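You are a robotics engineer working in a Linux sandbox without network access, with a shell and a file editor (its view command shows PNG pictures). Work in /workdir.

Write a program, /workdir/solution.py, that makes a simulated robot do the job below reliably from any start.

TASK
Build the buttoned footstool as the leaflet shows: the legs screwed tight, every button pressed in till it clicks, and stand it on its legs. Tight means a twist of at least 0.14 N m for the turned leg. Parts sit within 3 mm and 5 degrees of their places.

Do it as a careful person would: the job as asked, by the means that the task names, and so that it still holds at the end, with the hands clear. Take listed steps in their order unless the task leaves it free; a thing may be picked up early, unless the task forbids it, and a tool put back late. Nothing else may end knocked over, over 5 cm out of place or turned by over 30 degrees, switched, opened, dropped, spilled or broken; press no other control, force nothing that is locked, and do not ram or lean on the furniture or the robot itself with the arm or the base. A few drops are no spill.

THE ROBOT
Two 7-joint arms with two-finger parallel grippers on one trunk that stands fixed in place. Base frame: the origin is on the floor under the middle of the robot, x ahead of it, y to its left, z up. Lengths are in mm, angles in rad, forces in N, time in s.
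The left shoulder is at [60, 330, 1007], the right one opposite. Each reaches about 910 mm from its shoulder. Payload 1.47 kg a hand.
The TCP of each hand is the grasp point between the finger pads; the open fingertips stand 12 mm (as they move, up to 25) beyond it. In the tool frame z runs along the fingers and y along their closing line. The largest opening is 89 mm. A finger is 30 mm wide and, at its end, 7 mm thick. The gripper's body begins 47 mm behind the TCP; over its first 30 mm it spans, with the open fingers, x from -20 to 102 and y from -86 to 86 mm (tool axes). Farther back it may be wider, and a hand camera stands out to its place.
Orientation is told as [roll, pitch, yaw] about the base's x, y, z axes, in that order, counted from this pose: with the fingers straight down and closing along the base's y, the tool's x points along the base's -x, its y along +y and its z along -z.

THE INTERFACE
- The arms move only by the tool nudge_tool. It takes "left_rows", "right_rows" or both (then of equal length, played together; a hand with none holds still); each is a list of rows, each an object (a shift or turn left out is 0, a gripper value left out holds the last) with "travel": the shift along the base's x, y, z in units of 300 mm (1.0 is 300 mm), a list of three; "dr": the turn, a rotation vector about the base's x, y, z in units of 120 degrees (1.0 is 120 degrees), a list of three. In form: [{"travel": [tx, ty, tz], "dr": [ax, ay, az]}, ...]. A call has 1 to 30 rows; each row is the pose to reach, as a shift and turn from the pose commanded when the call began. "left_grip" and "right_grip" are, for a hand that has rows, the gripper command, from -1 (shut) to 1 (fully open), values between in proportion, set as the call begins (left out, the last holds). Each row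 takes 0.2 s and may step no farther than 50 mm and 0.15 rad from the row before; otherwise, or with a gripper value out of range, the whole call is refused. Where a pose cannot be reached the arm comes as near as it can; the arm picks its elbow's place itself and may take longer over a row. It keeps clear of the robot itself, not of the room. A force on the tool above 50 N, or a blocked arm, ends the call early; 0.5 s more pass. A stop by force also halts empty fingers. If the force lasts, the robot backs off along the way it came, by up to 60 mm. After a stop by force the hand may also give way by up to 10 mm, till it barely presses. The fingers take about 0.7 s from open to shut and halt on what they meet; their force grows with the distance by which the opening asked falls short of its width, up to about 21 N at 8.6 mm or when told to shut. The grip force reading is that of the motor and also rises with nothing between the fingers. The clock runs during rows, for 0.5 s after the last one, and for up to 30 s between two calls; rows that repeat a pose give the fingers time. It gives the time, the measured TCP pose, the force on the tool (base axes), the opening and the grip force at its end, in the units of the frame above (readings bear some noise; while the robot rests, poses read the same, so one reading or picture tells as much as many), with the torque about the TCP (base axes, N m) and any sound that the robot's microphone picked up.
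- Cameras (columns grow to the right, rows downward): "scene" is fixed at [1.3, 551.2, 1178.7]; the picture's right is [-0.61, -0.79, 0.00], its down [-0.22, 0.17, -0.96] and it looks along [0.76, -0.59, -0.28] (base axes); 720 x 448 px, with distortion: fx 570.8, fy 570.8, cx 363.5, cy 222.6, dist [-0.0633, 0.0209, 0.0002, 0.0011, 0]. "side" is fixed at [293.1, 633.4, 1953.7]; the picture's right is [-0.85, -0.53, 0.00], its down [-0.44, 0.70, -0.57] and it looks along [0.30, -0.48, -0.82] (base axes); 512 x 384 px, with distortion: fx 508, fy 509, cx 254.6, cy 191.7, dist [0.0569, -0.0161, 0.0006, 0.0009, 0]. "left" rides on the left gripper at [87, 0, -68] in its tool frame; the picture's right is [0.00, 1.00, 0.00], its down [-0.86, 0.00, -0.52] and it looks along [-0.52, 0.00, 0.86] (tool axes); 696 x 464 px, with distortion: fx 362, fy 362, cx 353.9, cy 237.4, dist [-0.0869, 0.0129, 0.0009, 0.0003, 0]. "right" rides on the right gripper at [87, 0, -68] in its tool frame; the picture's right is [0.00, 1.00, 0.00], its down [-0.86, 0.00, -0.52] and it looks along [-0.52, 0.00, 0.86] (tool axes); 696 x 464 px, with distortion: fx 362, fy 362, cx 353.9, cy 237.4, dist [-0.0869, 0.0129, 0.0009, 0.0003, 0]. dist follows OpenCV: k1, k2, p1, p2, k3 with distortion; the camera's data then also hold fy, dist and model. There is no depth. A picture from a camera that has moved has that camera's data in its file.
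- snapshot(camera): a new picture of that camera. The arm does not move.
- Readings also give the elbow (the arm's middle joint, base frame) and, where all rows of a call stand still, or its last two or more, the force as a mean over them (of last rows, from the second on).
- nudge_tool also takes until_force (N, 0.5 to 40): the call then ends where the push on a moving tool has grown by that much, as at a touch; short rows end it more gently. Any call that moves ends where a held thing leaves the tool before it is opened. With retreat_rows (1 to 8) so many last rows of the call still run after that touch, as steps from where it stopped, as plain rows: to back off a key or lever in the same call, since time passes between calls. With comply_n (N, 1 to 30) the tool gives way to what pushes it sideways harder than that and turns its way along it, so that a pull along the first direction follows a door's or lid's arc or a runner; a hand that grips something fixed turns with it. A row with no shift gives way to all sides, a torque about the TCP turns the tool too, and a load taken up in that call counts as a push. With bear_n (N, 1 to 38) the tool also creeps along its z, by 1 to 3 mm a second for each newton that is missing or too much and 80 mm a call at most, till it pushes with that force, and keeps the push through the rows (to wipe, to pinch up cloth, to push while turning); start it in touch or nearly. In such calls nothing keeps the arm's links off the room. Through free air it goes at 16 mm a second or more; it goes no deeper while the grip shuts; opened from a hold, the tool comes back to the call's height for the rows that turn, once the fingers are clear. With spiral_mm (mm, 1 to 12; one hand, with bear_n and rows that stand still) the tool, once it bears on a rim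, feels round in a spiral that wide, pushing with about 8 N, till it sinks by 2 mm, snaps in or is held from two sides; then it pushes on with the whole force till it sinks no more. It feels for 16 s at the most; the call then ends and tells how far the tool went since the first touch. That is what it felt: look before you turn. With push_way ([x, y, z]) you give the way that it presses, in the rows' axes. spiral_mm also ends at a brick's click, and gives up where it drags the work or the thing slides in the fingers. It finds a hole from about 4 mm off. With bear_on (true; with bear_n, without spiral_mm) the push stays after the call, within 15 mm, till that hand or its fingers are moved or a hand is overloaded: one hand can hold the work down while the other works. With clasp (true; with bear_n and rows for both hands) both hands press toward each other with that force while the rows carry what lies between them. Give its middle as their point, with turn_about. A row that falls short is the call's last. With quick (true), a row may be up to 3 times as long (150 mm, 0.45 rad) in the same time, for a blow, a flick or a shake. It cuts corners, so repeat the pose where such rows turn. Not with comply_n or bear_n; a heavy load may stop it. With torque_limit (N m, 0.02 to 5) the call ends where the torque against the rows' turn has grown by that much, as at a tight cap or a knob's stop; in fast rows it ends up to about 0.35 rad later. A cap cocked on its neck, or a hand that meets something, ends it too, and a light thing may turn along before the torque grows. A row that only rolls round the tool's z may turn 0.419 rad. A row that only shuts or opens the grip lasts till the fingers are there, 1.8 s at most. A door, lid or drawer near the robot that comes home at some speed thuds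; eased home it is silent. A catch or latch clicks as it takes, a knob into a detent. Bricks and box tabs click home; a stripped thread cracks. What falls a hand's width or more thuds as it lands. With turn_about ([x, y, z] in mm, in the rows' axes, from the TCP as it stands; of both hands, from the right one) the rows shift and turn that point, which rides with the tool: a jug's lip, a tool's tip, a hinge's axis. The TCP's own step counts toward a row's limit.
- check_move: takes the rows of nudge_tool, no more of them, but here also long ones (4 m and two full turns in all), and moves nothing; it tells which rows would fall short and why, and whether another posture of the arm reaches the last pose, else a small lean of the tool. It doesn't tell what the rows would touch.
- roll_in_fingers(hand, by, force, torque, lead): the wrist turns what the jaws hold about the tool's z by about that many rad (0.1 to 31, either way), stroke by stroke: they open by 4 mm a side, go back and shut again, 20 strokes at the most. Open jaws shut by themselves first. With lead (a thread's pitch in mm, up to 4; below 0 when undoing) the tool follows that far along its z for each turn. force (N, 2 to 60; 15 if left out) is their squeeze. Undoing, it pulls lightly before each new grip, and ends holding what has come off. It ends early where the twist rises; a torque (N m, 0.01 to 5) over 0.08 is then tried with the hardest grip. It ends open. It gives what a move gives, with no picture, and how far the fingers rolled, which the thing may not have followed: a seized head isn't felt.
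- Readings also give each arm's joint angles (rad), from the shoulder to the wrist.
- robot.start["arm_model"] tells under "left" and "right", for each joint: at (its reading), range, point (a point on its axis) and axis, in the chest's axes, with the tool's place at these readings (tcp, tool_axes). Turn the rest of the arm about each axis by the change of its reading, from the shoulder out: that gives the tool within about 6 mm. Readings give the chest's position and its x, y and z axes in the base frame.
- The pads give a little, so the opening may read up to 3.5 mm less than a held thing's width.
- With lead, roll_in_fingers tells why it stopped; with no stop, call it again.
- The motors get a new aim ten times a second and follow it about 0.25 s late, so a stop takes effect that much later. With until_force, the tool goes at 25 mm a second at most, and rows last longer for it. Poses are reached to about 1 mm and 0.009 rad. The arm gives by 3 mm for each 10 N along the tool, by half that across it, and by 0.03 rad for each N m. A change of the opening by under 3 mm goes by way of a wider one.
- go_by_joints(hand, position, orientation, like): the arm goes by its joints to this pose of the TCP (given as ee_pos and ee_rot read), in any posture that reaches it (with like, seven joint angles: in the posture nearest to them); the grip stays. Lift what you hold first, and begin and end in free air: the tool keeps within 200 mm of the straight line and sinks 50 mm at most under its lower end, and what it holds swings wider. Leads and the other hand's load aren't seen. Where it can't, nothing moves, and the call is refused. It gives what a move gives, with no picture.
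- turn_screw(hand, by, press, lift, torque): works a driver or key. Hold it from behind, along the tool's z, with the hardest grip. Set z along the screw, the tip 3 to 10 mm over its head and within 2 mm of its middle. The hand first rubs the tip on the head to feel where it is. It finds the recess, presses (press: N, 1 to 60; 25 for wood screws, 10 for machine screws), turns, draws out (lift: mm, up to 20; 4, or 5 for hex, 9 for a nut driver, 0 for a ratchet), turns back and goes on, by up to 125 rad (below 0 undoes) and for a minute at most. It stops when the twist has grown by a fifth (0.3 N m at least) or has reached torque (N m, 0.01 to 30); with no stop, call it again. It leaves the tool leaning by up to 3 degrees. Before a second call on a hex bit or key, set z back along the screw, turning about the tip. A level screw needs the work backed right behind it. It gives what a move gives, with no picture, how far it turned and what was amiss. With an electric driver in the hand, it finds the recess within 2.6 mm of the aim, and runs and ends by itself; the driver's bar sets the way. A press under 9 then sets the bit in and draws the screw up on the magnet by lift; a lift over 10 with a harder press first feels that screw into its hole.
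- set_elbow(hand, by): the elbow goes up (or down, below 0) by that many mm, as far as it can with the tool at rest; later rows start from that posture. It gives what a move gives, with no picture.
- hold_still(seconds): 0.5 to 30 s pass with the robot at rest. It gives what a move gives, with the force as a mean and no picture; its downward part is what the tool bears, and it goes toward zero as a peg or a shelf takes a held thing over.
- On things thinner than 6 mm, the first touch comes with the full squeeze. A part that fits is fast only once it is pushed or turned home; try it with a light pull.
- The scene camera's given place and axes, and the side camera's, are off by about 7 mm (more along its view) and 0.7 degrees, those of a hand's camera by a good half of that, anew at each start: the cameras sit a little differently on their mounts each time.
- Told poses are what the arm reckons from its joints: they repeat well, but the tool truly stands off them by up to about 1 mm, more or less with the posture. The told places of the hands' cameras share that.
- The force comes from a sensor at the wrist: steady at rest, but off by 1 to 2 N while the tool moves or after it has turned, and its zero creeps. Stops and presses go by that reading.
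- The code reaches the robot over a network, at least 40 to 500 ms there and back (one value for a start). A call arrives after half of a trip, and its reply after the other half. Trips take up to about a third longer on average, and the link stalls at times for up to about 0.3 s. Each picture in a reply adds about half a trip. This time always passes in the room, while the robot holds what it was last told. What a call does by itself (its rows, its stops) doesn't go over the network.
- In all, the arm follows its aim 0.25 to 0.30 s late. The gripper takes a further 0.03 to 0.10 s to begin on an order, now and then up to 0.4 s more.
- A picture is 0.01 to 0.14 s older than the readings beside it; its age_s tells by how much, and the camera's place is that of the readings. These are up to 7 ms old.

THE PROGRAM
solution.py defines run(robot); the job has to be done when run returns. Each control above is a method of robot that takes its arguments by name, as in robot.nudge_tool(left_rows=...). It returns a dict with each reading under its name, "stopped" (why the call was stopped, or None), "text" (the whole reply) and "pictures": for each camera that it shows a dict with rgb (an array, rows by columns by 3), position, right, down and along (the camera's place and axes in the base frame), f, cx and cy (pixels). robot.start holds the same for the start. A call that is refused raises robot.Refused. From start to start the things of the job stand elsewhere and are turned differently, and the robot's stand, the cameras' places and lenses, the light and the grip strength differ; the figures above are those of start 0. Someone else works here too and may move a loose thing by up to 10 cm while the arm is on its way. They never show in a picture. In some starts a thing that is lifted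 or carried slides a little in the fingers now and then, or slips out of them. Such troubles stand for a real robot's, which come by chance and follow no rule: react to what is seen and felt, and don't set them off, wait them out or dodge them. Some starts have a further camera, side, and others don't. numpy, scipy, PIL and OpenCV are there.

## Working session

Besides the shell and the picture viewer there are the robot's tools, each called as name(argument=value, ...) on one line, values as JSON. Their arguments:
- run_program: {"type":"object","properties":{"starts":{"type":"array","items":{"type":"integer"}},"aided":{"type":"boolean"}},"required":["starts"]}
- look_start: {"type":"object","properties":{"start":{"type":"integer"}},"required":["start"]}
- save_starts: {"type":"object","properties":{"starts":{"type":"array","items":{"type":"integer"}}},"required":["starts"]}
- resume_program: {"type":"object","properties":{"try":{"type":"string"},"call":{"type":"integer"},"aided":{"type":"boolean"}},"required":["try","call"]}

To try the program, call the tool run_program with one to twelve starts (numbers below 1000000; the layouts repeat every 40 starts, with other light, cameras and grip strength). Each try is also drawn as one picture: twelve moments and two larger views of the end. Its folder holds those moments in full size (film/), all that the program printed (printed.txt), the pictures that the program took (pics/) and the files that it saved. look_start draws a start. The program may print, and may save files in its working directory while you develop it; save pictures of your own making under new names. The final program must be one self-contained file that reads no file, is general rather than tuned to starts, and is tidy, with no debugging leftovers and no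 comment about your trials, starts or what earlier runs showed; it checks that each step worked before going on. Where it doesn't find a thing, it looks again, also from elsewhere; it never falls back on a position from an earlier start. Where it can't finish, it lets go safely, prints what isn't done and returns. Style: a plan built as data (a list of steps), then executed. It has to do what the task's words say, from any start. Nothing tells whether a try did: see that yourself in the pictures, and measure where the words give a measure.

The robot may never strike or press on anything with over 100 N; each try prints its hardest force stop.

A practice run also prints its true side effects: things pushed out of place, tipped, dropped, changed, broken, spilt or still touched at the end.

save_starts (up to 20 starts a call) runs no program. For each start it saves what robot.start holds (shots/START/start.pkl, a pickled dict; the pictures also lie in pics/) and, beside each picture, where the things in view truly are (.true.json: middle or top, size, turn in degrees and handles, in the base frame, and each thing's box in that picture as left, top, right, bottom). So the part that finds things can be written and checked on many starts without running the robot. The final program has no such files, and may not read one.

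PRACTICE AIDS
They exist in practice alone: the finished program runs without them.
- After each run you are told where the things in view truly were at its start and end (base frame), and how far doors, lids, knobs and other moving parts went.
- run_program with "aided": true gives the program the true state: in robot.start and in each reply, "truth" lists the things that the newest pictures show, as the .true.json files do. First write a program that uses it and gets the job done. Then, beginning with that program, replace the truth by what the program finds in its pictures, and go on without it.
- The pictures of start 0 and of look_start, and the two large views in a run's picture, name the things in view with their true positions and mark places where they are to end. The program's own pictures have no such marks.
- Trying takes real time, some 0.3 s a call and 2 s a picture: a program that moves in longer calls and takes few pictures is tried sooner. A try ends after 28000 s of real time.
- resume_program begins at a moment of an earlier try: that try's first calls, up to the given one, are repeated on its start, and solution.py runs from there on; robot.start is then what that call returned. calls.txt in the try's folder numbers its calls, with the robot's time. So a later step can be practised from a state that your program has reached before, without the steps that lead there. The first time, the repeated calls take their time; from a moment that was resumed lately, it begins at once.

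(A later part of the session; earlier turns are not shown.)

```bash
cd /workdir && cat src/c_view.py src/d_find.py
```

```text
# ---------------------------------------------------------------- pictures

def contrast(change):
    """The size of a change in log colour; hue counts for more than brightness, which shadows change too."""
    level = change.mean(-1)
    return np.hypot(level, 2.75 * np.linalg.norm(change - level[..., None], axis=-1))


class View:
    """One picture with its camera, corrected for the lens and for how the camera sits on its mount."""

    def __init__(self, picture, mount=None):
        self.picture = picture
        self.focal = np.array([picture["f"], picture.get("fy", picture["f"])])
        self.middle = np.array([picture["cx"], picture["cy"]])
        lens = np.array([[self.focal[0], 0, self.middle[0]], [0, self.focal[1], self.middle[1]], [0, 0, 1]])
        raw = np.asarray(picture["rgb"], np.float32)
        maps = cv2.initUndistortRectifyMap(lens, np.array(picture.get("dist", np.zeros(5)), float), None, lens,
                                           raw.shape[1::-1], cv2.CV_32FC1)
        self.rgb = cv2.remap(raw, *maps, cv2.INTER_LINEAR, borderMode=cv2.BORDER_REPLICATE)
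        self.log = np.log(self.rgb + 8)
        self.hidden = np.zeros(raw.shape[:2], np.uint8)
        self.remount(np.zeros(6) if mount is None else mount)

    def remount(self, mount):
        axes = np.array([self.picture[k] for k in ("right", "down", "along")], float).T
        self.origin = np.array(self.picture["position"], float) + axes @ mount[:3]
        self.axes = axes @ Rot.from_rotvec(mount[3:]).as_matrix()

    def project(self, points):
        local = (np.asarray(points, float) - self.origin) @ self.axes
        return np.clip(local[..., :2] / np.maximum(local[..., 2:], 1e-3), -8, 8) * self.focal + self.middle

    def rays(self, pixels):
        return np.c_[(pixels - self.middle) / self.focal, np.ones(len(pixels))] @ self.axes.T

    def on_plane(self, pixels, point, normal=(0, 0, 1)):
        rays = self.rays(pixels)
        return self.origin + rays * (np.dot(point - self.origin, normal) / (rays @ normal))[:, None]

    def shows(self, points, margin=3):
        uv = self.project(points)
        return np.all((uv > margin) & (uv < np.array(self.rgb.shape[1::-1]) - 1 - margin), axis=-1)

    def hide(self, corners):
        """Marks the part of the picture that a convex thing covers."""
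        cv2.fillConvexPoly(self.hidden, cv2.convexHull(np.round(self.project(corners)).astype(np.int32)), 1)

    def hide_fingers(self, tool, width):
        tip = tip_length(width)
        for side in (1, -1):
            self.hide(tool.world([[x, side * (width / 2 + y), z] for x in (-16.5, 16.5)
                                  for y, z in ((-0.5, tip + 1.5), (10, tip + 1.5), (-0.5, tip - 38), (22, tip - 38))]))
            self.hide(tool.world([[x, side * (width / 2 + y), z] for x in (-16.5, 16.5)
                                  for y, z in ((0, tip - 36), (22, tip - 36), (-12, -47), (50, -47))]))

    def clear(self, pixels):
        """Which pixels lie inside the picture and are not hidden."""
        inside = np.clip(pixels, 4, np.array(self.hidden.shape[::-1]) - 5)
        spot = inside.astype(int)
        return np.all(inside == pixels, axis=-1) & (self.hidden[spot[..., 1], spot[..., 0]] == 0)

    def edges(self, pixels, normals, limit):
        """Offset along each normal to the best colour edge, and how distinct it is."""
        steps = np.arange(-np.ceil(limit) - 3, np.ceil(limit) + 3.1, 0.25)
        uv = (pixels[:, None] + steps[None, :, None] * normals[:, None]).astype(np.float32)
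        strip = cv2.remap(self.log, uv[..., 0], uv[..., 1], cv2.INTER_LINEAR, borderMode=cv2.BORDER_REPLICATE)
        change = gaussian_filter1d(gaussian_filter1d(strip, 0.7, axis=0), 4, axis=1, order=1) * 4
        power = contrast(change)
        best = (power * np.clip(1 - 0.5 * (steps / limit) ** 2, 0, 1)).argmax(1)
        return steps[best], np.clip(power[np.arange(len(best)), best] / 0.12, 0, 1) ** 2

    def sample(self, image, points):
        uv = self.project(points).astype(np.float32)
        return cv2.remap(image, uv[..., 0], uv[..., 1], cv2.INTER_LINEAR, borderMode=cv2.BORDER_REPLICATE)

    def spots(self):
        """Small dark dots: their pixels, and whether green cloth surrounds each."""
        grey = cv2.GaussianBlur(self.rgb.max(2), (0, 0), 0.8) + 8
        around = cv2.morphologyEx(grey, cv2.MORPH_CLOSE, cv2.getStructuringElement(cv2.MORPH_ELLIPSE, (25, 25)))
        smooth = cv2.medianBlur(self.rgb.astype(np.uint8), 31).astype(float)
        dark = grey < 0.62 * np.minimum(around, smooth.max(2) + 8)
        _, _, stats, centres = cv2.connectedComponentsWithStats(dark.astype(np.uint8))
        w, h, area = stats[1:, 2:].T
        keep = (area >= 5) & (area > 0.5 * w * h) & (np.maximum(w, h) < np.minimum(26, 2.6 * np.minimum(w, h)))
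        pixels = centres[1:][keep]
        colour = smooth[pixels[:, 1].astype(int), pixels[:, 0].astype(int)]
        return pixels, colour[:, 1] > 1.12 * colour[:, 0]

    def disc(self, point, axes, radius, search):
        """Pixel of the round mark near a point on a surface, or None."""
        step = radius / 8
        reach = int((1.6 * radius + search) / step) + 1
        line = np.arange(-reach, reach + 1) * step
        grid = point + line[None, :, None] * axes[:, 0] + line[:, None, None] * axes[:, 1]
        patch = self.sample(self.log, grid)
        odd = np.clip((contrast(patch - np.median(patch, axis=(0, 1))) - 0.15) / 0.4, 0, 1).astype(np.float32)
        r = np.hypot(*np.mgrid[-13:14, -13:14])
        inner = np.clip(8.5 - r, 0, 1)
        outer = np.clip(13.5 - r, 0, 1) - inner
        score = cv2.matchTemplate(odd, (inner / inner.sum() - outer / outer.sum()).astype(np.float32), cv2.TM_CCORR)
        row, col = np.unravel_index(score.argmax(), score.shape)
        if score[row, col] < 0.5:
            return None
        weight = odd[row:row + 27, col:col + 27] * np.clip(12.5 - r, 0, 1)
        if odd[row:row + 27, col:col + 27][(r > 12) & (r < 13.5)].mean() > 0.12:
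            return None
        centre = (grid[row:row + 27, col:col + 27] * weight[..., None]).sum((0, 1)) / weight.sum()
        rim = centre + 1.4 * radius * np.r_[axes.T[:2], -axes.T[:2]]
        return self.project(centre) if self.clear(self.project(rim)).all() else None


class Solid:
    """A part's shape: stacks of rings, of which each two neighbours span a convex piece."""

    def __init__(self, *stacks):
        self.stacks = stacks
        self.pieces = [np.vstack(pair) for stack in stacks for pair in zip(stack, stack[1:])]
        self.surface = np.vstack([np.linspace(a, b, 2 + int(np.linalg.norm(a[0] - b[0]) / 1.5)).reshape(-1, 3)
                                  for stack in stacks for a, b in zip(stack, stack[1:])])

    def outline(self, view, pose):
        """Pixels along the silhouette, their outward normals and the surface points behind them."""
        pieces = [view.project(pose.world(piece)) for piece in self.pieces]
        corner = np.vstack(pieces).min(0) - 2
        size = np.vstack(pieces).max(0) + 2 - corner
        zoom = min(6, 2000 / size.max())
        mask = np.zeros((size[::-1] * zoom).astype(int), np.uint8)
        for piece in pieces:
            cv2.fillConvexPoly(mask, cv2.convexHull(np.round((piece - corner) * zoom * 16).astype(np.int32)), 1, shift=4)
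        line = max(cv2.findContours(mask, cv2.RETR_EXTERNAL, cv2.CHAIN_APPROX_NONE)[0], key=len)[:, 0]
        line = gaussian_filter1d(line / zoom + corner, 4, axis=0, mode="wrap")
        along = (np.roll(line, -4, 0) - np.roll(line, 4, 0))[::int(2 * zoom) + 1]
        pixels = line[::int(2 * zoom) + 1]
        normals = np.c_[-along[:, 1], along[:, 0]] / (np.linalg.norm(along, axis=1)[:, None] + 1e-9)
        surface = pose.world(self.surface)
        return pixels, normals, surface[cKDTree(view.project(surface)).query(pixels)[1]]

    def fit(self, views, pose, shift, tilt=(), pivot=(0, 0, 0), reach=4.0):
        """Moves the part onto the edges in the views.

        shift and tilt list the ways in which it may move and turn about the pivot, each as long as is likely.
        Returns its pose and the share of the outline that lies on an edge.
        """
        shift, tilt = np.reshape(shift, (-1, 3)), np.reshape(tilt, (-1, 3))
        amounts = np.zeros(len(shift) + len(tilt))
        share = 0.0

        def placed():
            axes = Rot.from_rotvec(amounts[len(shift):] @ tilt).as_matrix() @ pose.axes
            return Pose(pose.world(pivot) + amounts[:len(shift)] @ shift - axes @ pivot, axes)

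        for span in reach * np.array([1, 1, 0.7, 0.5, 0.3, 0.2, 0.2]):
            now = placed()
            centre = now.world(pivot)
            slopes, offsets, weights, limits = [], [], [], []
            for view in views:
                if not view.shows(centre, -150):
                    continue
                pixels, normals, points = self.outline(view, now)
                seen = view.clear(pixels)
                if seen.sum() < 8:
                    continue
                pixels, normals, points = pixels[seen], normals[seen], points[seen]
                limit = max(2.5, span * view.focal[0] / np.linalg.norm(centre - view.origin))
                offset, weight = view.edges(pixels, normals, limit)
                motions = list(shift) + [np.cross(way, points - centre) for way in tilt]
                here = view.project(points)
                slopes.append(np.array([((view.project(points + 0.01 * m) - here) * normals).sum(1) * 100
                                        for m in motions]).T)
                offsets.append(offset)
                weights.append(weight)
                limits.append(np.full(len(offset), limit))
            if not slopes:
                return pose, 0.0
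            slope, offset, weight, limit = map(np.concatenate, (slopes, offsets, weights, limits))
            change = np.zeros(len(amounts))
            for width in (1, 0.5, 0.3, 0.3):
                trust = 0.15 * weight / (1 + ((offset - slope @ change) / (width * limit)) ** 2)
                change = np.linalg.solve((slope.T * trust) @ slope + np.eye(len(amounts)),
                                         (slope.T * trust) @ offset - amounts)
            amounts += change
            share = np.mean((np.abs(offset - slope @ change) < 1.5) & (weight > 0.3))
        return placed(), share


def turned(profile):
    """The rings of a round part, from (height, radius) pairs."""
    angles = np.linspace(0, 2 * np.pi, 72, endpoint=False)
    return np.array([np.c_[radius * np.cos(angles), radius * np.sin(angles), np.full(72, height)]
                     for height, radius in profile])


def slab(half_length, half_width, *heights):
    """The rings of a box."""
    corners = np.array([[1, 1, 0], [-1, 1, 0], [-1, -1, 0], [1, -1, 0], [1, 1, 0]]) * [half_length, half_width, 0]
    ring = np.vstack([np.linspace(a, b, 60) for a, b in zip(corners, corners[1:])])
    return np.array([ring + height * Z for height in heights])


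# ---------------------------------------------------------------- the parts

# The frame's own axes: x along its length, z toward the legs, the origin in the middle of its underside.
HALF_LENGTH, HALF_WIDTH, THICKNESS, RAIL = 140.0, 100.0, 40.0, 18.0
HOLES = np.array([[0, 0, 0], [76, 0, 0], [-76, 0, 0], [38, 43, 0], [38, -43, 0], [-38, 43, 0], [-38, -43, 0]], float)
SOCKETS = np.array([[102, 62, 0], [102, -62, 0], [-102, 62, 0], [-102, -62, 0]], float)
UNDER_MARKS = [(hole - 22.5 * Z, 3.6) for hole in HOLES] + [(socket, 7.5) for socket in SOCKETS]
EYELETS = [(hole, 5.5) for hole in HOLES]

# A leg's heights count from its collar toward its foot.
LEG_LENGTH, STUD, KNOB = 90.0, 15.0, 26.0
LEG = Solid(turned([(0, 17.5), (12, 17.5), (17.5, 12.5), (26, 14.9), (35, 15.8), (50, 14), (70.5, 10.7), (74, 13),
                    (86, 13), (90, 10)]))
STOOL = Solid(slab(HALF_LENGTH, HALF_WIDTH, -THICKNESS, 0), *(LEG.stacks[0] + socket for socket in SOCKETS))
FRAME_CORNERS = np.array([[x, y, z] for x in (HALF_LENGTH, -HALF_LENGTH) for y in (HALF_WIDTH, -HALF_WIDTH)
                          for z in (0, -THICKNESS)])
STOOL_CORNERS = np.vstack([FRAME_CORNERS] + [SOCKETS + [0, y, z] for y, z in ((13, 86), (-13, 86), (10, 90), (-10, 90))])

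# A button's heights count from the top of its head.
HEAD = Solid(turned([(-9, 11.3), (-4, 11.3), (-2.3, 9), (-1, 6), (0, 3)]))


def find_pattern(view, green):
    """Middle and heading of a level set of the seven button holes, or None."""
    pixels, on_green = view.spots()
    pixels = pixels[on_green == green]
    if len(pixels) < 6:
        return None
    rays = view.rays(pixels)
    rays = rays[rays[:, 2] < -0.3]
    dots = (rays[:, 0] + 1j * rays[:, 1]) / -rays[:, 2]
    model = HOLES[:, 0] + 1j * HOLES[:, 1]
    best, found = 4.5, None
    for a in dots:
        for b in dots:
            scale = (b - a) / model[1]
            if not 1 / 700 < abs(scale) < 1 / 90:
                continue
            miss = np.abs((dots[None] - a) / scale - model[:, None]).min(1)
            score = np.clip(1 - (miss / 7) ** 2, 0, 1).sum()
            if score > best and (miss < 7).sum() >= 6:
                best = score
                found = Pose(view.origin + np.array([a.real, a.imag, -1]) / abs(scale), turn(Z, np.angle(scale, True)))
    return found


def sight_marks(view, pose, marks, search=4.0):
    """The marks (point, radius) of a part that show near their expected places, and their pixels."""
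    seen = [(point, view.disc(pose.world(point), pose.axes, radius, search)) for point, radius in marks
            if view.shows(pose.world(point))]
    seen = [(point, pixel) for point, pixel in seen if pixel is not None]
    return np.reshape([point for point, _ in seen], (-1, 3)), np.reshape([pixel for _, pixel in seen], (-1, 2))


def fit_marks(view, pose, marks, search=4.0, free=False, least=4):
    """A part's pose from its marks, or None. Unless it is free, it only slides and turns on the level."""
    points, pixels = sight_marks(view, pose, marks, search)
    if len(points) < least:
        return None

    def moved(change):
        x, y, yaw, z, roll, pitch = np.r_[change, np.zeros(6 - len(change))]
        return Pose(pose.at + [x, y, z], Rot.from_rotvec(np.array([roll, pitch, yaw]) / 100).as_matrix() @ pose.axes)

    fit = least_squares(lambda change: (view.project(moved(change).world(points)) - pixels).ravel(),
                        np.zeros(6 if free else 3), loss="soft_l1")
    good = np.linalg.norm(fit.fun.reshape(-1, 2), axis=1) < 2.5
    return moved(fit.x) if good.sum() >= max(least, 0.7 * len(points)) else None


def same_way(pose, like):
    """A part looks the same after half a turn: picks the reading nearer to a known one."""
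    return pose if pose.axes[:, 0] @ like.axes[:, 0] > 0 else Pose(pose.at, pose.axes @ turn(Z, 180))


def calibrate(views):
    """Fits the hand cameras' mounts and the upturned frame's pose to (hand, view) pairs, or gives None."""
    sightings, first = [], None
    for hand, view in views:
        pattern = find_pattern(view, green=False)
        if pattern is not None:
            first = first or pattern + 22.5 * Z
            points, pixels = sight_marks(view, same_way(pattern, first) + 22.5 * Z, UNDER_MARKS)
            if len(points) >= 7:
                sightings.append((hand, view, points, pixels))
    if any(sum(seen[0] == hand for seen in sightings) < 3 for hand in SIDE):
        return None

    def unpack(values):
        scale = np.array([1, 1, 1, 0.01, 0.01, 0.01])
        return (Pose(first.at + values[:3], turn(Z, values[3]) @ first.axes),
                {LEFT: values[4:10] * scale, RIGHT: values[10:] * scale})

    def misses(values):
        frame, mounts = unpack(values)
        parts = [values[4:] / np.tile([6, 6, 6, 1, 1, 1], 2)]
        for hand, view, points, pixels in sightings:
            view.remount(mounts[hand])
            parts.append((view.project(frame.world(points)) - pixels).ravel())
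        return np.concatenate(parts)

    fit = least_squares(misses, np.zeros(16), loss="soft_l1")
    return unpack(fit.x) if fit.fun[12:].std() < 1.5 else None


def level_grid(middle, step=2.5):
    xs, ys = np.meshgrid(np.arange(-280, 250, step), np.arange(-450, 450, step), indexing="ij")
    return middle + xs[..., None] * X + ys[..., None] * Y


def peaks(grid, score, least, apart):
    """The best places of a scored grid, some way apart."""
    score = score.copy()
    for _ in range(16):
        if score.max() < least:
            return
        place = grid[np.unravel_index(score.argmax(), score.shape)]
        score[flat_distance(grid, place) < apart] = 0
        yield place


def find_legs(views, frame):
    """The collars of the legs that stand beside the frame."""
    grid = level_grid(frame.at - 22 * Z)
    hits, looks = np.zeros(grid.shape[:2]), np.zeros(grid.shape[:2])
    for view in views:
        dark_wood = (cv2.GaussianBlur(view.log[..., 0] - view.log[..., 1], (0, 0), 1.2) > 0.3).astype(np.float32)
        for height, radius in ((8, 14), (35, 13), (60, 10), (84, 10)):
            for way in (X, Y, -X, -Y):
                points = grid + height * Z + radius * way
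                seen = view.clear(view.project(points))
                hits += seen * view.sample(dark_wood, points)
                looks += seen
    score = cv2.GaussianBlur(hits / np.maximum(looks, 24), (0, 0), 1)
    score[np.all(np.abs(frame.local(grid)[..., :2]) < [HALF_LENGTH + 15, HALF_WIDTH + 15], axis=-1)] = 0
    fits = [LEG.fit(views, Pose(place), np.diag([5, 5, 0.2]), reach=5) for place in peaks(grid, score, 0.7, 40)]
    return [leg.at for leg, share in sorted(fits, key=lambda fit: -fit[1]) if share > 0.6][:len(SOCKETS)]


def find_buttons(views, frame):
    """The tops of the buttons that stand beside the frame: plain discs with a colour edge all round them."""
    grid = level_grid(frame.at + 4 * Z, 2)
    hits, looks = np.zeros(grid.shape[:2]), np.zeros(grid.shape[:2])
    for view in views:
        patch = cv2.GaussianBlur(view.sample(view.log, grid), (0, 0), 0.7)
        seen = view.clear(view.project(grid))
        inner, outer = (np.array([np.roll(patch, np.round(cells * turn(Z, angle)[:2, 0]).astype(int), (0, 1))
                                  for angle in range(0, 360, 30)]) for cells in (4, 7.3))
        rim = np.clip(contrast(inner - outer) / 0.15 - 0.5, 0, 1).mean(0)
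        plain = (inner[..., 0] - inner[..., 2]).std(0) < 0.08
        pale = np.abs((inner[..., 0] - inner[..., 1]).mean(0) - 0.08) < 0.2
        hits += seen * plain * pale * rim ** 3
        looks += seen
    score = cv2.GaussianBlur(hits / np.maximum(looks, 3), (0, 0), 1)
    fits = [HEAD.fit(views, Pose(place + 6 * Z), np.diag([4, 4, 0.2])) for place in peaks(grid, score, 0.28, 25)]
    return [head.at for head, share in fits if share > 0.62][:len(HOLES)]


def find_pad(views):
    """The pad's pose, with its origin at the middle eyelet, or None."""
    for view in views:
        pattern = find_pattern(view, green=True)
        pad = pattern and fit_marks(view, pattern, EYELETS, least=6)
        if pad:
            return pad
    return None
```

```bash
cd /workdir && cat src/e_job.py src/f_plan.py && cat dev/mk.py dev/env.py dev/x1.py
```

```text
# ---------------------------------------------------------------- the job

TIGHT = 0.25
PITCH = 1.25
TUCK = {LEFT: 0.0, RIGHT: -0.6}
OTHER = {LEFT: RIGHT, RIGHT: LEFT}


def search_pattern(spacing, rings):
    """Level offsets in growing rings about a spot."""
    yield np.zeros(3)
    for ring in range(1, rings + 1):
        for angle in np.linspace(0, 360, 6 * ring, endpoint=False):
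            yield turn(Z, angle) @ X * spacing * ring


class Job:
    """What is known of the parts, and the steps that put them together."""

    def __init__(self, robot):
        self.rig = Rig(robot)
        self.frame = None
        self.pad = None
        self.board = None
        self.room = None
        self.legs = []
        self.buttons = []
        self.filled = []

    # ---- looking

    def park(self, hand):
        rest = Pose([470, SIDE[hand] * 270, 1020], tool_axes(0, 0, SIDE[hand] * 150))
        if np.linalg.norm(self.rig.aim[hand].at - rest.at) > 5:
            self.rig.travel(hand, rest)

    def survey(self):
        """Finds the parts, the free room between them, and how the hand cameras sit."""
        rig = self.rig
        self.park(LEFT)
        sightings = []
        for hand in (RIGHT, LEFT):
            side = SIDE[hand]
            for x, y, z, lean, way, spin in ((600, 90, 970, 0, 0, 20), (660, 0, 960, 12, -30, 120),
                                             (650, 30, 960, 25, -15, 195), (680, 210, 990, 25, 0, 180),
                                             (700, 160, 960, 15, -20, 290)):
                rig.travel(hand, Pose([x, side * y, z], tool_axes(lean, side * way, side * spin)))
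                sightings.append((hand, rig.look(hand)))
            self.park(hand)
        result = calibrate(sightings)
        if result is None:
            raise Trouble("the frame was not found")
        self.frame, rig.mounts = result
        for hand, view in sightings:
            view.remount(rig.mounts[hand])
        views = [view for _, view in sightings]
        self.legs, self.buttons = find_legs(views, self.frame), find_buttons(views, self.frame)
        self.pad = find_pad(views)
        if len(self.legs) < len(SOCKETS) or len(self.buttons) < len(HOLES) or self.pad is None:
            raise Trouble("not all parts were found")
        self.buttons.sort(key=lambda button: button[1])
        self.board = Pose(at_height(np.mean(self.buttons, axis=0), self.frame.at[2] - THICKNESS),
                          turn(Z, heading(self.buttons[-1] - self.buttons[0]) - 90))
        self.room = (24, self.board.local(self.legs)[:, 1].max() + 33, self.board.local(self.pad.at)[1] - 89)

    def settled(self, pose, corners, lift):
        """The nearest pose that keeps the corners in the free room, the lowest of them just above the board."""
        near, right, left = self.room
        low, high = self.board.local(pose.world(corners)).min(0), self.board.local(pose.world(corners)).max(0)
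        return pose + self.board.axes @ [max(near - low[0], 0), max(right - low[1], 0) + min(left - high[1], 0),
                                         lift - low[2]]

    def viewpoints(self, hand, point):
        """Pictures of a place, each from somewhere else."""
        way = self.rig.bearing(hand, point)
        for lean, swing, distance in ((30, 0, 175), (35, 20, 230), (30, -20, 200)):
            axes = tool_axes(lean, way + SIDE[hand] * swing)
            stand = Pose(point - axes @ [-35, 0, distance], axes)
            if self.rig.arms[hand].posture(stand) is not None:
                self.rig.travel(hand, stand)
                yield self.rig.look(hand)

    def track_frame(self, view):
        """Updates the upturned frame's pose from a picture; tells whether it shows there."""
        pose = fit_marks(view, self.frame, UNDER_MARKS, search=6)
        if pose is None:
            pattern = find_pattern(view, green=False)
            if pattern is not None:
                guess = Pose(at_height(pattern.at, self.frame.at[2]), same_way(pattern, self.frame).axes)
                pose = fit_marks(view, guess, UNDER_MARKS, search=6)
        if pose:
            log('frame', pose.at, 'moved', pose.at - self.frame.at, np.degrees(self.frame.turn_to(pose)))
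        self.frame = pose or self.frame
        return pose is not None

    def find_frame(self, hand):
        if not any(self.track_frame(view) for view in self.viewpoints(hand, self.frame.at)):
            raise Trouble("the frame was not found")

    # ---- legs

    def socket_for(self, hand):
        free = [index for index in range(4) if index not in self.filled]
        return min(free, key=lambda index: flat_distance(self.frame.world(SOCKETS[index]), self.rig.arms[hand].shoulder))

    def pick_leg(self):
        """Draws the next leg from the rack; gives its pose in the hand."""
        rig = self.rig
        self.legs.sort(key=lambda leg: self.board.local(leg) @ [-0.3, -1, 0])
        base = self.legs[0]
        axes = tool_axes(15, rig.bearing(RIGHT, base))
        rig.travel(RIGHT, Pose(base + 165 * Z, axes).back(6))
        rig.move(RIGHT, Pose(base + 120 * Z, axes).back(6), 50, rest=1)
        leg, share = LEG.fit([rig.look(RIGHT)], Pose(base), np.diag([3, 3, 0.3]))
        if share < 0.5:
            raise Trouble("the leg is not where it was")
        rig.move(RIGHT, Pose(leg.at + 75 * Z, axes).back(6), step=20)
        rig.grip(RIGHT, SHUT)
        if abs(rig.width(RIGHT) - KNOB) > 4:
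            raise Trouble("the fingers missed the leg")
        tool = rig.pose(RIGHT)
        rig.shift(RIGHT, 18 * Z, step=6)
        rig.shift(RIGHT, 45 * Z, step=20)
        self.legs.pop(0)
        return tool.inverse() @ leg

    def set_leg(self, hand):
        """Stands a leg in the free socket nearest to a hand."""
        rig = self.rig
        self.park(LEFT)
        held = self.pick_leg()
        index = self.socket_for(hand)
        socket = self.frame.world(SOCKETS[index])
        axes = tool_axes(15, rig.bearing(RIGHT, socket))
        rig.move(RIGHT, Pose(socket + (STUD + 30) * Z - axes @ held.at, axes), step=25, rest=1)
        view, tool = rig.look(RIGHT), rig.pose(RIGHT)
        if not self.track_frame(view):
            raise Trouble("the frame is not where it was")
        socket = self.frame.world(SOCKETS[index])
        leg, share = LEG.fit([view], tool @ held, 3 * np.eye(3), [0.05 * tool.axes[:, 1]], pivot=75 * Z)
        tip = tool.local(leg.world(-STUD * Z))
        log('in hand', tip - held.world(-STUD * Z), leg.axes[:, 2], share)
        for offset in search_pattern(1.2, 2):
            rig.move(RIGHT, Pose(socket + offset + 4 * Z - axes @ tip, axes), step=15)
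            rig.shift(RIGHT, -13 * Z, step=3, until_force=3)
            depth = socket[2] - rig.pose(RIGHT).world(tip)[2]
            log('peck', offset, rig.pose(RIGHT).world(tip) - socket)
            if depth > 5.5:
                break
            rig.shift(RIGHT, (depth + 4) * Z)
        else:
            raise Trouble("the stud did not find its socket")
        rig.grip(RIGHT, 46)
        rig.shift(RIGHT, 50 * Z, step=25)
        self.filled.append(index)

    def screw_leg(self, hand):
        """Spins the last leg down with long, light strokes, then tightens it."""
        rig = self.rig
        self.park(OTHER[hand])
        socket = self.frame.world(SOCKETS[self.filled[-1]])
        way = rig.bearing(hand, socket)
        rig.travel(hand, Pose(socket + 135 * Z, tool_axes(8, way)))
        view = rig.look(hand)
        self.track_frame(view)
        leg, share = LEG.fit([view], self.frame @ Pose(SOCKETS[self.filled[-1]] + 5 * Z),
                             np.diag([0.5, 0.5, 1]), [0.03 * X, 0.03 * Y])
        log('standing', self.frame.local(leg.at), leg.axes[:, 2], share)
        if share < 0.5:
            raise Trouble("the leg does not stand in its socket")
        middle = Pose(at_height(leg.at, socket[2] + 84), tool_axes(0, way))
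        rig.move(hand, middle, 42, step=20)
        spare = np.degrees(rig.reply[hand + "_joint angles"][6])
        stroke = [middle.swung(middle.at, Z, angle + spare) for angle in np.linspace(160, -160, 15)]
        rig.follow({hand: [middle.swung(middle.at, Z, angle) for angle in np.linspace(0, 160 + spare, 10)[1:]]})
        for count in range(4):
            if count:
                rig.follow({hand: stroke[-2::-1]})
            rig.grip(hand, KNOB - 4, rest=1)
            rig.follow({hand: stroke[1:]})
            rig.grip(hand, 38, rest=0)
        rig.follow({hand: stroke[-2:4:-1]})
        reply = rig.call("roll_in_fingers", hand=hand, by=12, force=15, torque=TIGHT, lead=PITCH)
        rig.aim[hand] = rig.pose(hand)
        rig.shift(hand, 0 * Z, 50)
        rig.move(hand, Pose(socket + 135 * Z, turn(turn(Z, way) @ Y, -8) @ rig.aim[hand].axes), step=25)
        if "torque asked" not in (reply["stopped"] or ""):
            raise Trouble("the leg did not come tight")
        rig.travel(hand, Pose(socket + 140 * Z, tool_axes(8, way)))
        view = rig.look(hand)
        self.track_frame(view)
        leg, share = LEG.fit([view], self.frame @ Pose(SOCKETS[self.filled[-1]]), np.diag([0.5, 0.5, 5]))
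        log('seated', self.frame.local(leg.at), share)

    def turn_frame(self):
        """Slides the frame a quarter round by its left rail, so that other sockets come within reach."""
        rig = self.rig
        self.park(RIGHT)
        self.find_frame(LEFT)
        rails = [self.frame.world(way * (half - RAIL / 2))
                 for way, half in ((X, HALF_LENGTH), (-X, HALF_LENGTH), (Y, HALF_WIDTH), (-Y, HALF_WIDTH))]
        rail = max(rails, key=lambda point: point[1])
        pinch = self.frame.inverse() @ Pose(rail - 15 * Z, tool_axes(12, heading(rail - self.frame.at) - 90)).back(24)
        rig.travel(LEFT, self.frame @ pinch + [-30, 0, 130])
        rig.move(LEFT, self.frame @ pinch + 35 * Z, 34)
        rig.move(LEFT, self.frame @ pinch, step=15)
        rig.grip(LEFT, SHUT)
        if abs(rig.width(LEFT) - RAIL) > 4:
            raise Trouble("the fingers missed the rail")
        corners = np.vstack([FRAME_CORNERS, pinch.world([[x, y, 0] for x in (20, -20) for y in (34, -34)])])
        angle = 90 + wrap(heading(self.board.axes[:, 0]) - heading(self.frame.axes[:, 0]), 90)
        turned = self.frame.swung(self.frame.at, Z, angle)
        goal = self.settled(Pose([self.board.at[0], 5, 0], turned.axes), corners, 0)
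        path = [self.settled(self.frame.swung(self.frame.at, Z, share * angle) + share ** 3 * (goal.at - self.frame.at),
                             corners, 1.5) for share in np.linspace(0, 1, 30)]
        rig.follow({LEFT: [pose @ pinch for pose in path]})
        rig.move(LEFT, goal @ pinch)
        rig.grip(LEFT, 32)
        self.frame = goal
        rig.shift(LEFT, 30 * Z)
        rig.move(LEFT, Pose(rig.aim[LEFT].at + [-40, 15, 100], rig.aim[LEFT].axes))
        self.find_frame(LEFT)

    # ---- turning the stool over

    def tumble(self, grips, angle, place):
        """Both hands roll the stool toward the robot, close above the board."""
        middle = self.frame.world([0, 0, -THICKNESS / 2])
        slide = self.board.world([*place, 0]) - middle
        shares = np.linspace(0, 1, 29)
        path = [self.settled(self.frame.swung(middle, self.frame.axes[:, 0], -angle * share) + share * slide, STOOL_CORNERS, 4)
                for share in shares]
        path.append(self.settled(path[-1], STOOL_CORNERS, 0))
        self.rig.follow({hand: [pose @ grip for pose in path] for hand, grip in grips.items()})
        self.frame = path[-1]

    def tip_on_side(self):
        """Takes the two far legs and lays the stool on its long side."""
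        rig = self.rig
        self.park(LEFT)
        self.frame = same_way(self.frame, Pose(Z, turn(Z, 90)))
        grips = {hand: Pose(SOCKETS[0] * [side, -1, 0] + 76 * Z, tool_axes(50, -90 - side * 70, 0)).back(6)
                 for hand, side in SIDE.items()}
        for hand in (RIGHT, LEFT):
            rig.travel(hand, (self.frame @ grips[hand]).back(60) + 70 * Z, swivel=TUCK[hand])
        rig.move_both({hand: (self.frame @ grip).back(55) for hand, grip in grips.items()}, 55)
        rig.move_both({hand: self.frame @ grip for hand, grip in grips.items()}, step=15)
        rig.grip(SIDE, SHUT)
        if any(abs(rig.width(hand) - KNOB) > 5 for hand in SIDE):
            raise Trouble("the fingers missed a leg")
        self.tumble(grips, 90, (self.room[0] + 110, self.board.local(self.frame.at)[1]))

    def stand_up(self):
        """One hand after the other changes over to a short rail; then they set the stool on its legs."""
        rig = self.rig
        grips = {hand: Pose([side * (HALF_LENGTH - 3), 0, -THICKNESS / 2], turn(X, 90) @ tool_axes(45, 90 + side * 90, 0))
                 for hand, side in SIDE.items()}
        for hand, grip in grips.items():
            rig.grip(hand, 55)
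            rig.move(hand, rig.aim[hand].back(60), step=20)
            seen, share = STOOL.fit([rig.look(hand)], self.frame, np.diag([4, 4, 1]), 0.02 * np.eye(3), reach=8)
            log('side', seen.at, seen.at - self.frame.at, np.degrees(self.frame.turn_to(seen)), share)
            rig.shift(hand, 90 * Z, 62)
            rig.travel(hand, (self.frame @ grip).back(70) + [-50, 0, 90], swivel=TUCK[hand])
            rig.move(hand, (self.frame @ grip).back(60))
            rig.look(hand)
            rig.move(hand, self.frame @ grip, step=15)
            rig.grip(hand, SHUT)
            if abs(rig.width(hand) - THICKNESS) > 5:
                raise Trouble("the fingers missed the rail")
        self.tumble(grips, 90, (self.room[0] + 108, self.room[2] - 222))
        rig.grip(SIDE, 54)
        rig.move_both({hand: rig.aim[hand].back(46).dipped(16) + 3 * Z for hand in SIDE}, step=12)
        rig.move_both({hand: rig.aim[hand] + 120 * Z for hand in SIDE})
        rig.look('scene')


PLAN = [
    ("find the parts", Job.survey, ()),
    ("set the first leg in", Job.set_leg, (RIGHT,)),
    ("screw the first leg tight", Job.screw_leg, (RIGHT,)),
    ("slide the frame a quarter round", Job.turn_frame, ()),
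    ("set the second leg in", Job.set_leg, (RIGHT,)),
    ("screw the second leg tight", Job.screw_leg, (RIGHT,)),
    ("slide the frame a quarter round again", Job.turn_frame, ()),
    ("set the third leg in", Job.set_leg, (LEFT,)),
    ("screw the third leg tight", Job.screw_leg, (LEFT,)),
    ("set the fourth leg in", Job.set_leg, (RIGHT,)),
    ("screw the fourth leg tight", Job.screw_leg, (RIGHT,)),
    ("lay the stool on its side", Job.tip_on_side, ()),
    ("stand the stool on its legs", Job.stand_up, ()),
]


def run(robot):
    job = Job(robot)
    for name, step, arguments in PLAN:
        step(job, *arguments)
"""mk.py [--from RUN STEP] [--to STEP] [--extra FILE] [--final]"""
import sys,glob,pickle
a=sys.argv[1:]
s=''.join(open(f).read() for f in sorted(glob.glob('/workdir/src/*.py')))
if '--final' not in a:
    st,first,base,last=b'',0,0,None
    if '--from' in a:
        run,first=a[a.index('--from')+1],int(a[a.index('--from')+2])
        st=open(f'{run}/state_{first}.pkl','rb').read(); base=pickle.loads(st)['call']; print('resume',run,'call',base)
    if '--to' in a: last=int(a[a.index('--to')+1])
    if '--extra' in a: s+='\n\n'+open(a[a.index('--extra')+1]).read()
    s+=f'\n_STATE={st!r}\n_FIRST={first}\n_LAST={last}\n_BASE={base}\n'+open('/workdir/dev/hook.py').read()
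compile(s,'s','exec'); open('/workdir/solution.py','w').write(s)
import glob,pickle,time,sys
for _f in sorted(glob.glob('/workdir/src/*.py')): exec(compile(open(_f).read(),_f,'exec'))
np.set_printoptions(precision=2,suppress=True,linewidth=200)
log=print
def loadv(f,mount=None):
    d=pickle.load(open(f,'rb')); cam=d.get('cam') or ('left' if 'left' in f else 'right')
    v=View(d['pic'],mount if mount is not None else d.get('mounts',{}).get(cam)); v.truth=d['truth']; v.read=r=d['read']; v.cam=cam
    if cam in SIDE:
        v.tool=Pose(r[cam+'_ee_pos'],Rot.from_euler('xyz',r[cam+'_ee_rot']).as_matrix()@DOWN); v.hide_fingers(v.tool,r[cam+'_width'])
    return v
_s=pickle.load(open('/workdir/shots/0/start.pkl','rb'))
ARMS={h:Arm(_s['arm_model'][h],Pose(_s['chest position'])) for h in SIDE}
def track(hand,q,path):
    A=ARMS[hand]; out=[]
    for g in path:
        for _ in range(12):
            t,j=A.forward(q); e=np.r_[g.at-t.at,200*t.turn_to(g)]
            if np.linalg.norm(e)<0.2: break
            J=np.array([ (lambda u: np.r_[u.at-t.at,200*t.turn_to(u)]/1e-4)(A.forward(q+1e-4*np.eye(7)[i])[0]) for i in range(7)]).T
            d=J.T@np.linalg.solve(J@J.T+25*np.eye(6),e); q=q+d*min(1,0.2/np.abs(d).max())
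        out.append((q,j,np.linalg.norm(e)))
    return out
def crop(v,pts,zoom=4,pad=15,size=None,gain=1.0):
    pts=np.reshape(pts,(-1,2)); c=(pts.min(0)+pts.max(0))/2; r=size or int((pts.max(0)-pts.min(0)).max()/2+pad)
    M=np.array([[zoom,0,zoom*(r-c[0])],[0,zoom,zoom*(r-c[1])]],float)
    im=cv2.warpAffine(np.clip(v.rgb[...,::-1]*gain,0,255).astype(np.uint8),M,(2*r*zoom,2*r*zoom),flags=cv2.INTER_CUBIC)
    for p in pts: cv2.circle(im,tuple(np.round(M@np.r_[p,1]).astype(int)),1,(0,255,255),-1)
    return im
def x_top(self):
    rig=self.rig
    self.park(RIGHT)
    top=self.frame.world(-40*Z)
    for v in self.viewpoints(LEFT, top): pass
    ax=tool_axes(15,rig.bearing(LEFT,top))
    for p in (self.frame.world([80,-30,-40]), self.frame.world([60,-91,-40])):
        ax=tool_axes(8,-20)
        rig.travel(LEFT,Pose(p+60*Z,ax)); rig.move(LEFT,Pose(p+32*Z,ax),SHUT)
        rig.shift(LEFT,-25*Z,step=2,until_force=3); log('probe',rig.pose(LEFT).at-25*Z)
        rig.shift(LEFT,40*Z)
    rig.shift(LEFT,60*Z)
    for v in self.viewpoints(LEFT, self.pad.at): log(find_pad([v]) and find_pad([v]).at)
    e=self.pad.at+[-121,0,-36]
    rig.travel(LEFT,Pose(e+[-150,20,170],tool_axes(65,0,90)),swivel=0.7)
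    rig.move(LEFT,Pose(e+[-150,20,60],tool_axes(65,0,90)),50)
    rig.look(LEFT)
    rig.shift(LEFT,110*Z)
PLAN.append(('x',x_top,()))
```

```bash
cd /workdir && cat dev/t7.py; ls; ls dev runs runs/012_start15 my | head -150
```

```text
exec(open('dev/env.py').read())
A=ARMS[LEFT]
for x0,y0,yaw in ((752,-35,-4),(752,35,-3),(723,35,3)):
  for spin in (90,270):
   for sw in (0.0,0.8):
    P=[Pose([x0-120,y0+260,880],tool_axes(45,yaw,spin)),Pose([x0-95,y0+260,812],tool_axes(45,yaw,spin)),Pose([x0-110,y0+260,865],tool_axes(78,yaw,spin)),Pose([x0-130,y0+250,965],tool_axes(88,yaw-15,spin)),Pose([x0-30-yaw*2.3,y0+90,960],tool_axes(84,yaw-90,spin)),Pose([x0-30-yaw*2.3,y0+80,935],tool_axes(84,yaw-90,spin)),Pose([x0-30-yaw*2.3,y0+50,945],tool_axes(45,yaw-90,spin)),Pose([x0-30-yaw*2.3,y0+80,975],tool_axes(45,yaw-90,spin))]
    q=A.posture(P[0],swivel=sw)
    path=[a.toward(b,s) for a,b in zip(P,P[1:]) for s in np.linspace(0,1,11)[1:]]
    r=track(LEFT,q,path); Q=np.array([x[0] for x in r])
    print(x0,y0,spin,sw,'min',Q.min(0),'max',Q.max(0),'|q6|',np.abs(Q[:,5]).min().round(2),'err',round(max(x[2] for x in r),1))
dev
my
pics
runs
shots
solution.py
src
start0
dev:
ba.pkl
e1.py
e2.py
e3.py
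e4.py
e5.py
env.py
geo.py
hook.py
kin.py
lib0.py
mk.py
mont.py
shape.py
t1.py
t2.py
t3.py
t4.py
t5.py
t6.py
t7.py
t8.py
t9.py
vis.py
x1.py

my:
a.png
b.png
m1.png
m_left.png
m_scene.png
m_side.png

runs:
002_start1
003_start0
004_start0
005_start0
006_start0
007_start0
007_start1
007_start10
007_start12
007_start15
007_start2
007_start5
007_start6
008_start0
008_start1
008_start12
008_start5
009_start0
009_start15
010_start15
011_start15
012_start15

runs/012_start15:
calls.txt
film
film.png
log.txt
pics
printed.txt
solution.py
state_12.pkl
state_13.pkl
state_14.pkl
v216.pkl
v220.pkl
v225.pkl
v229.pkl
v236.pkl
v239.pkl
v241.pkl
v243.pkl
v254.pkl
v256.pkl
v258.pkl
v261.pkl
```

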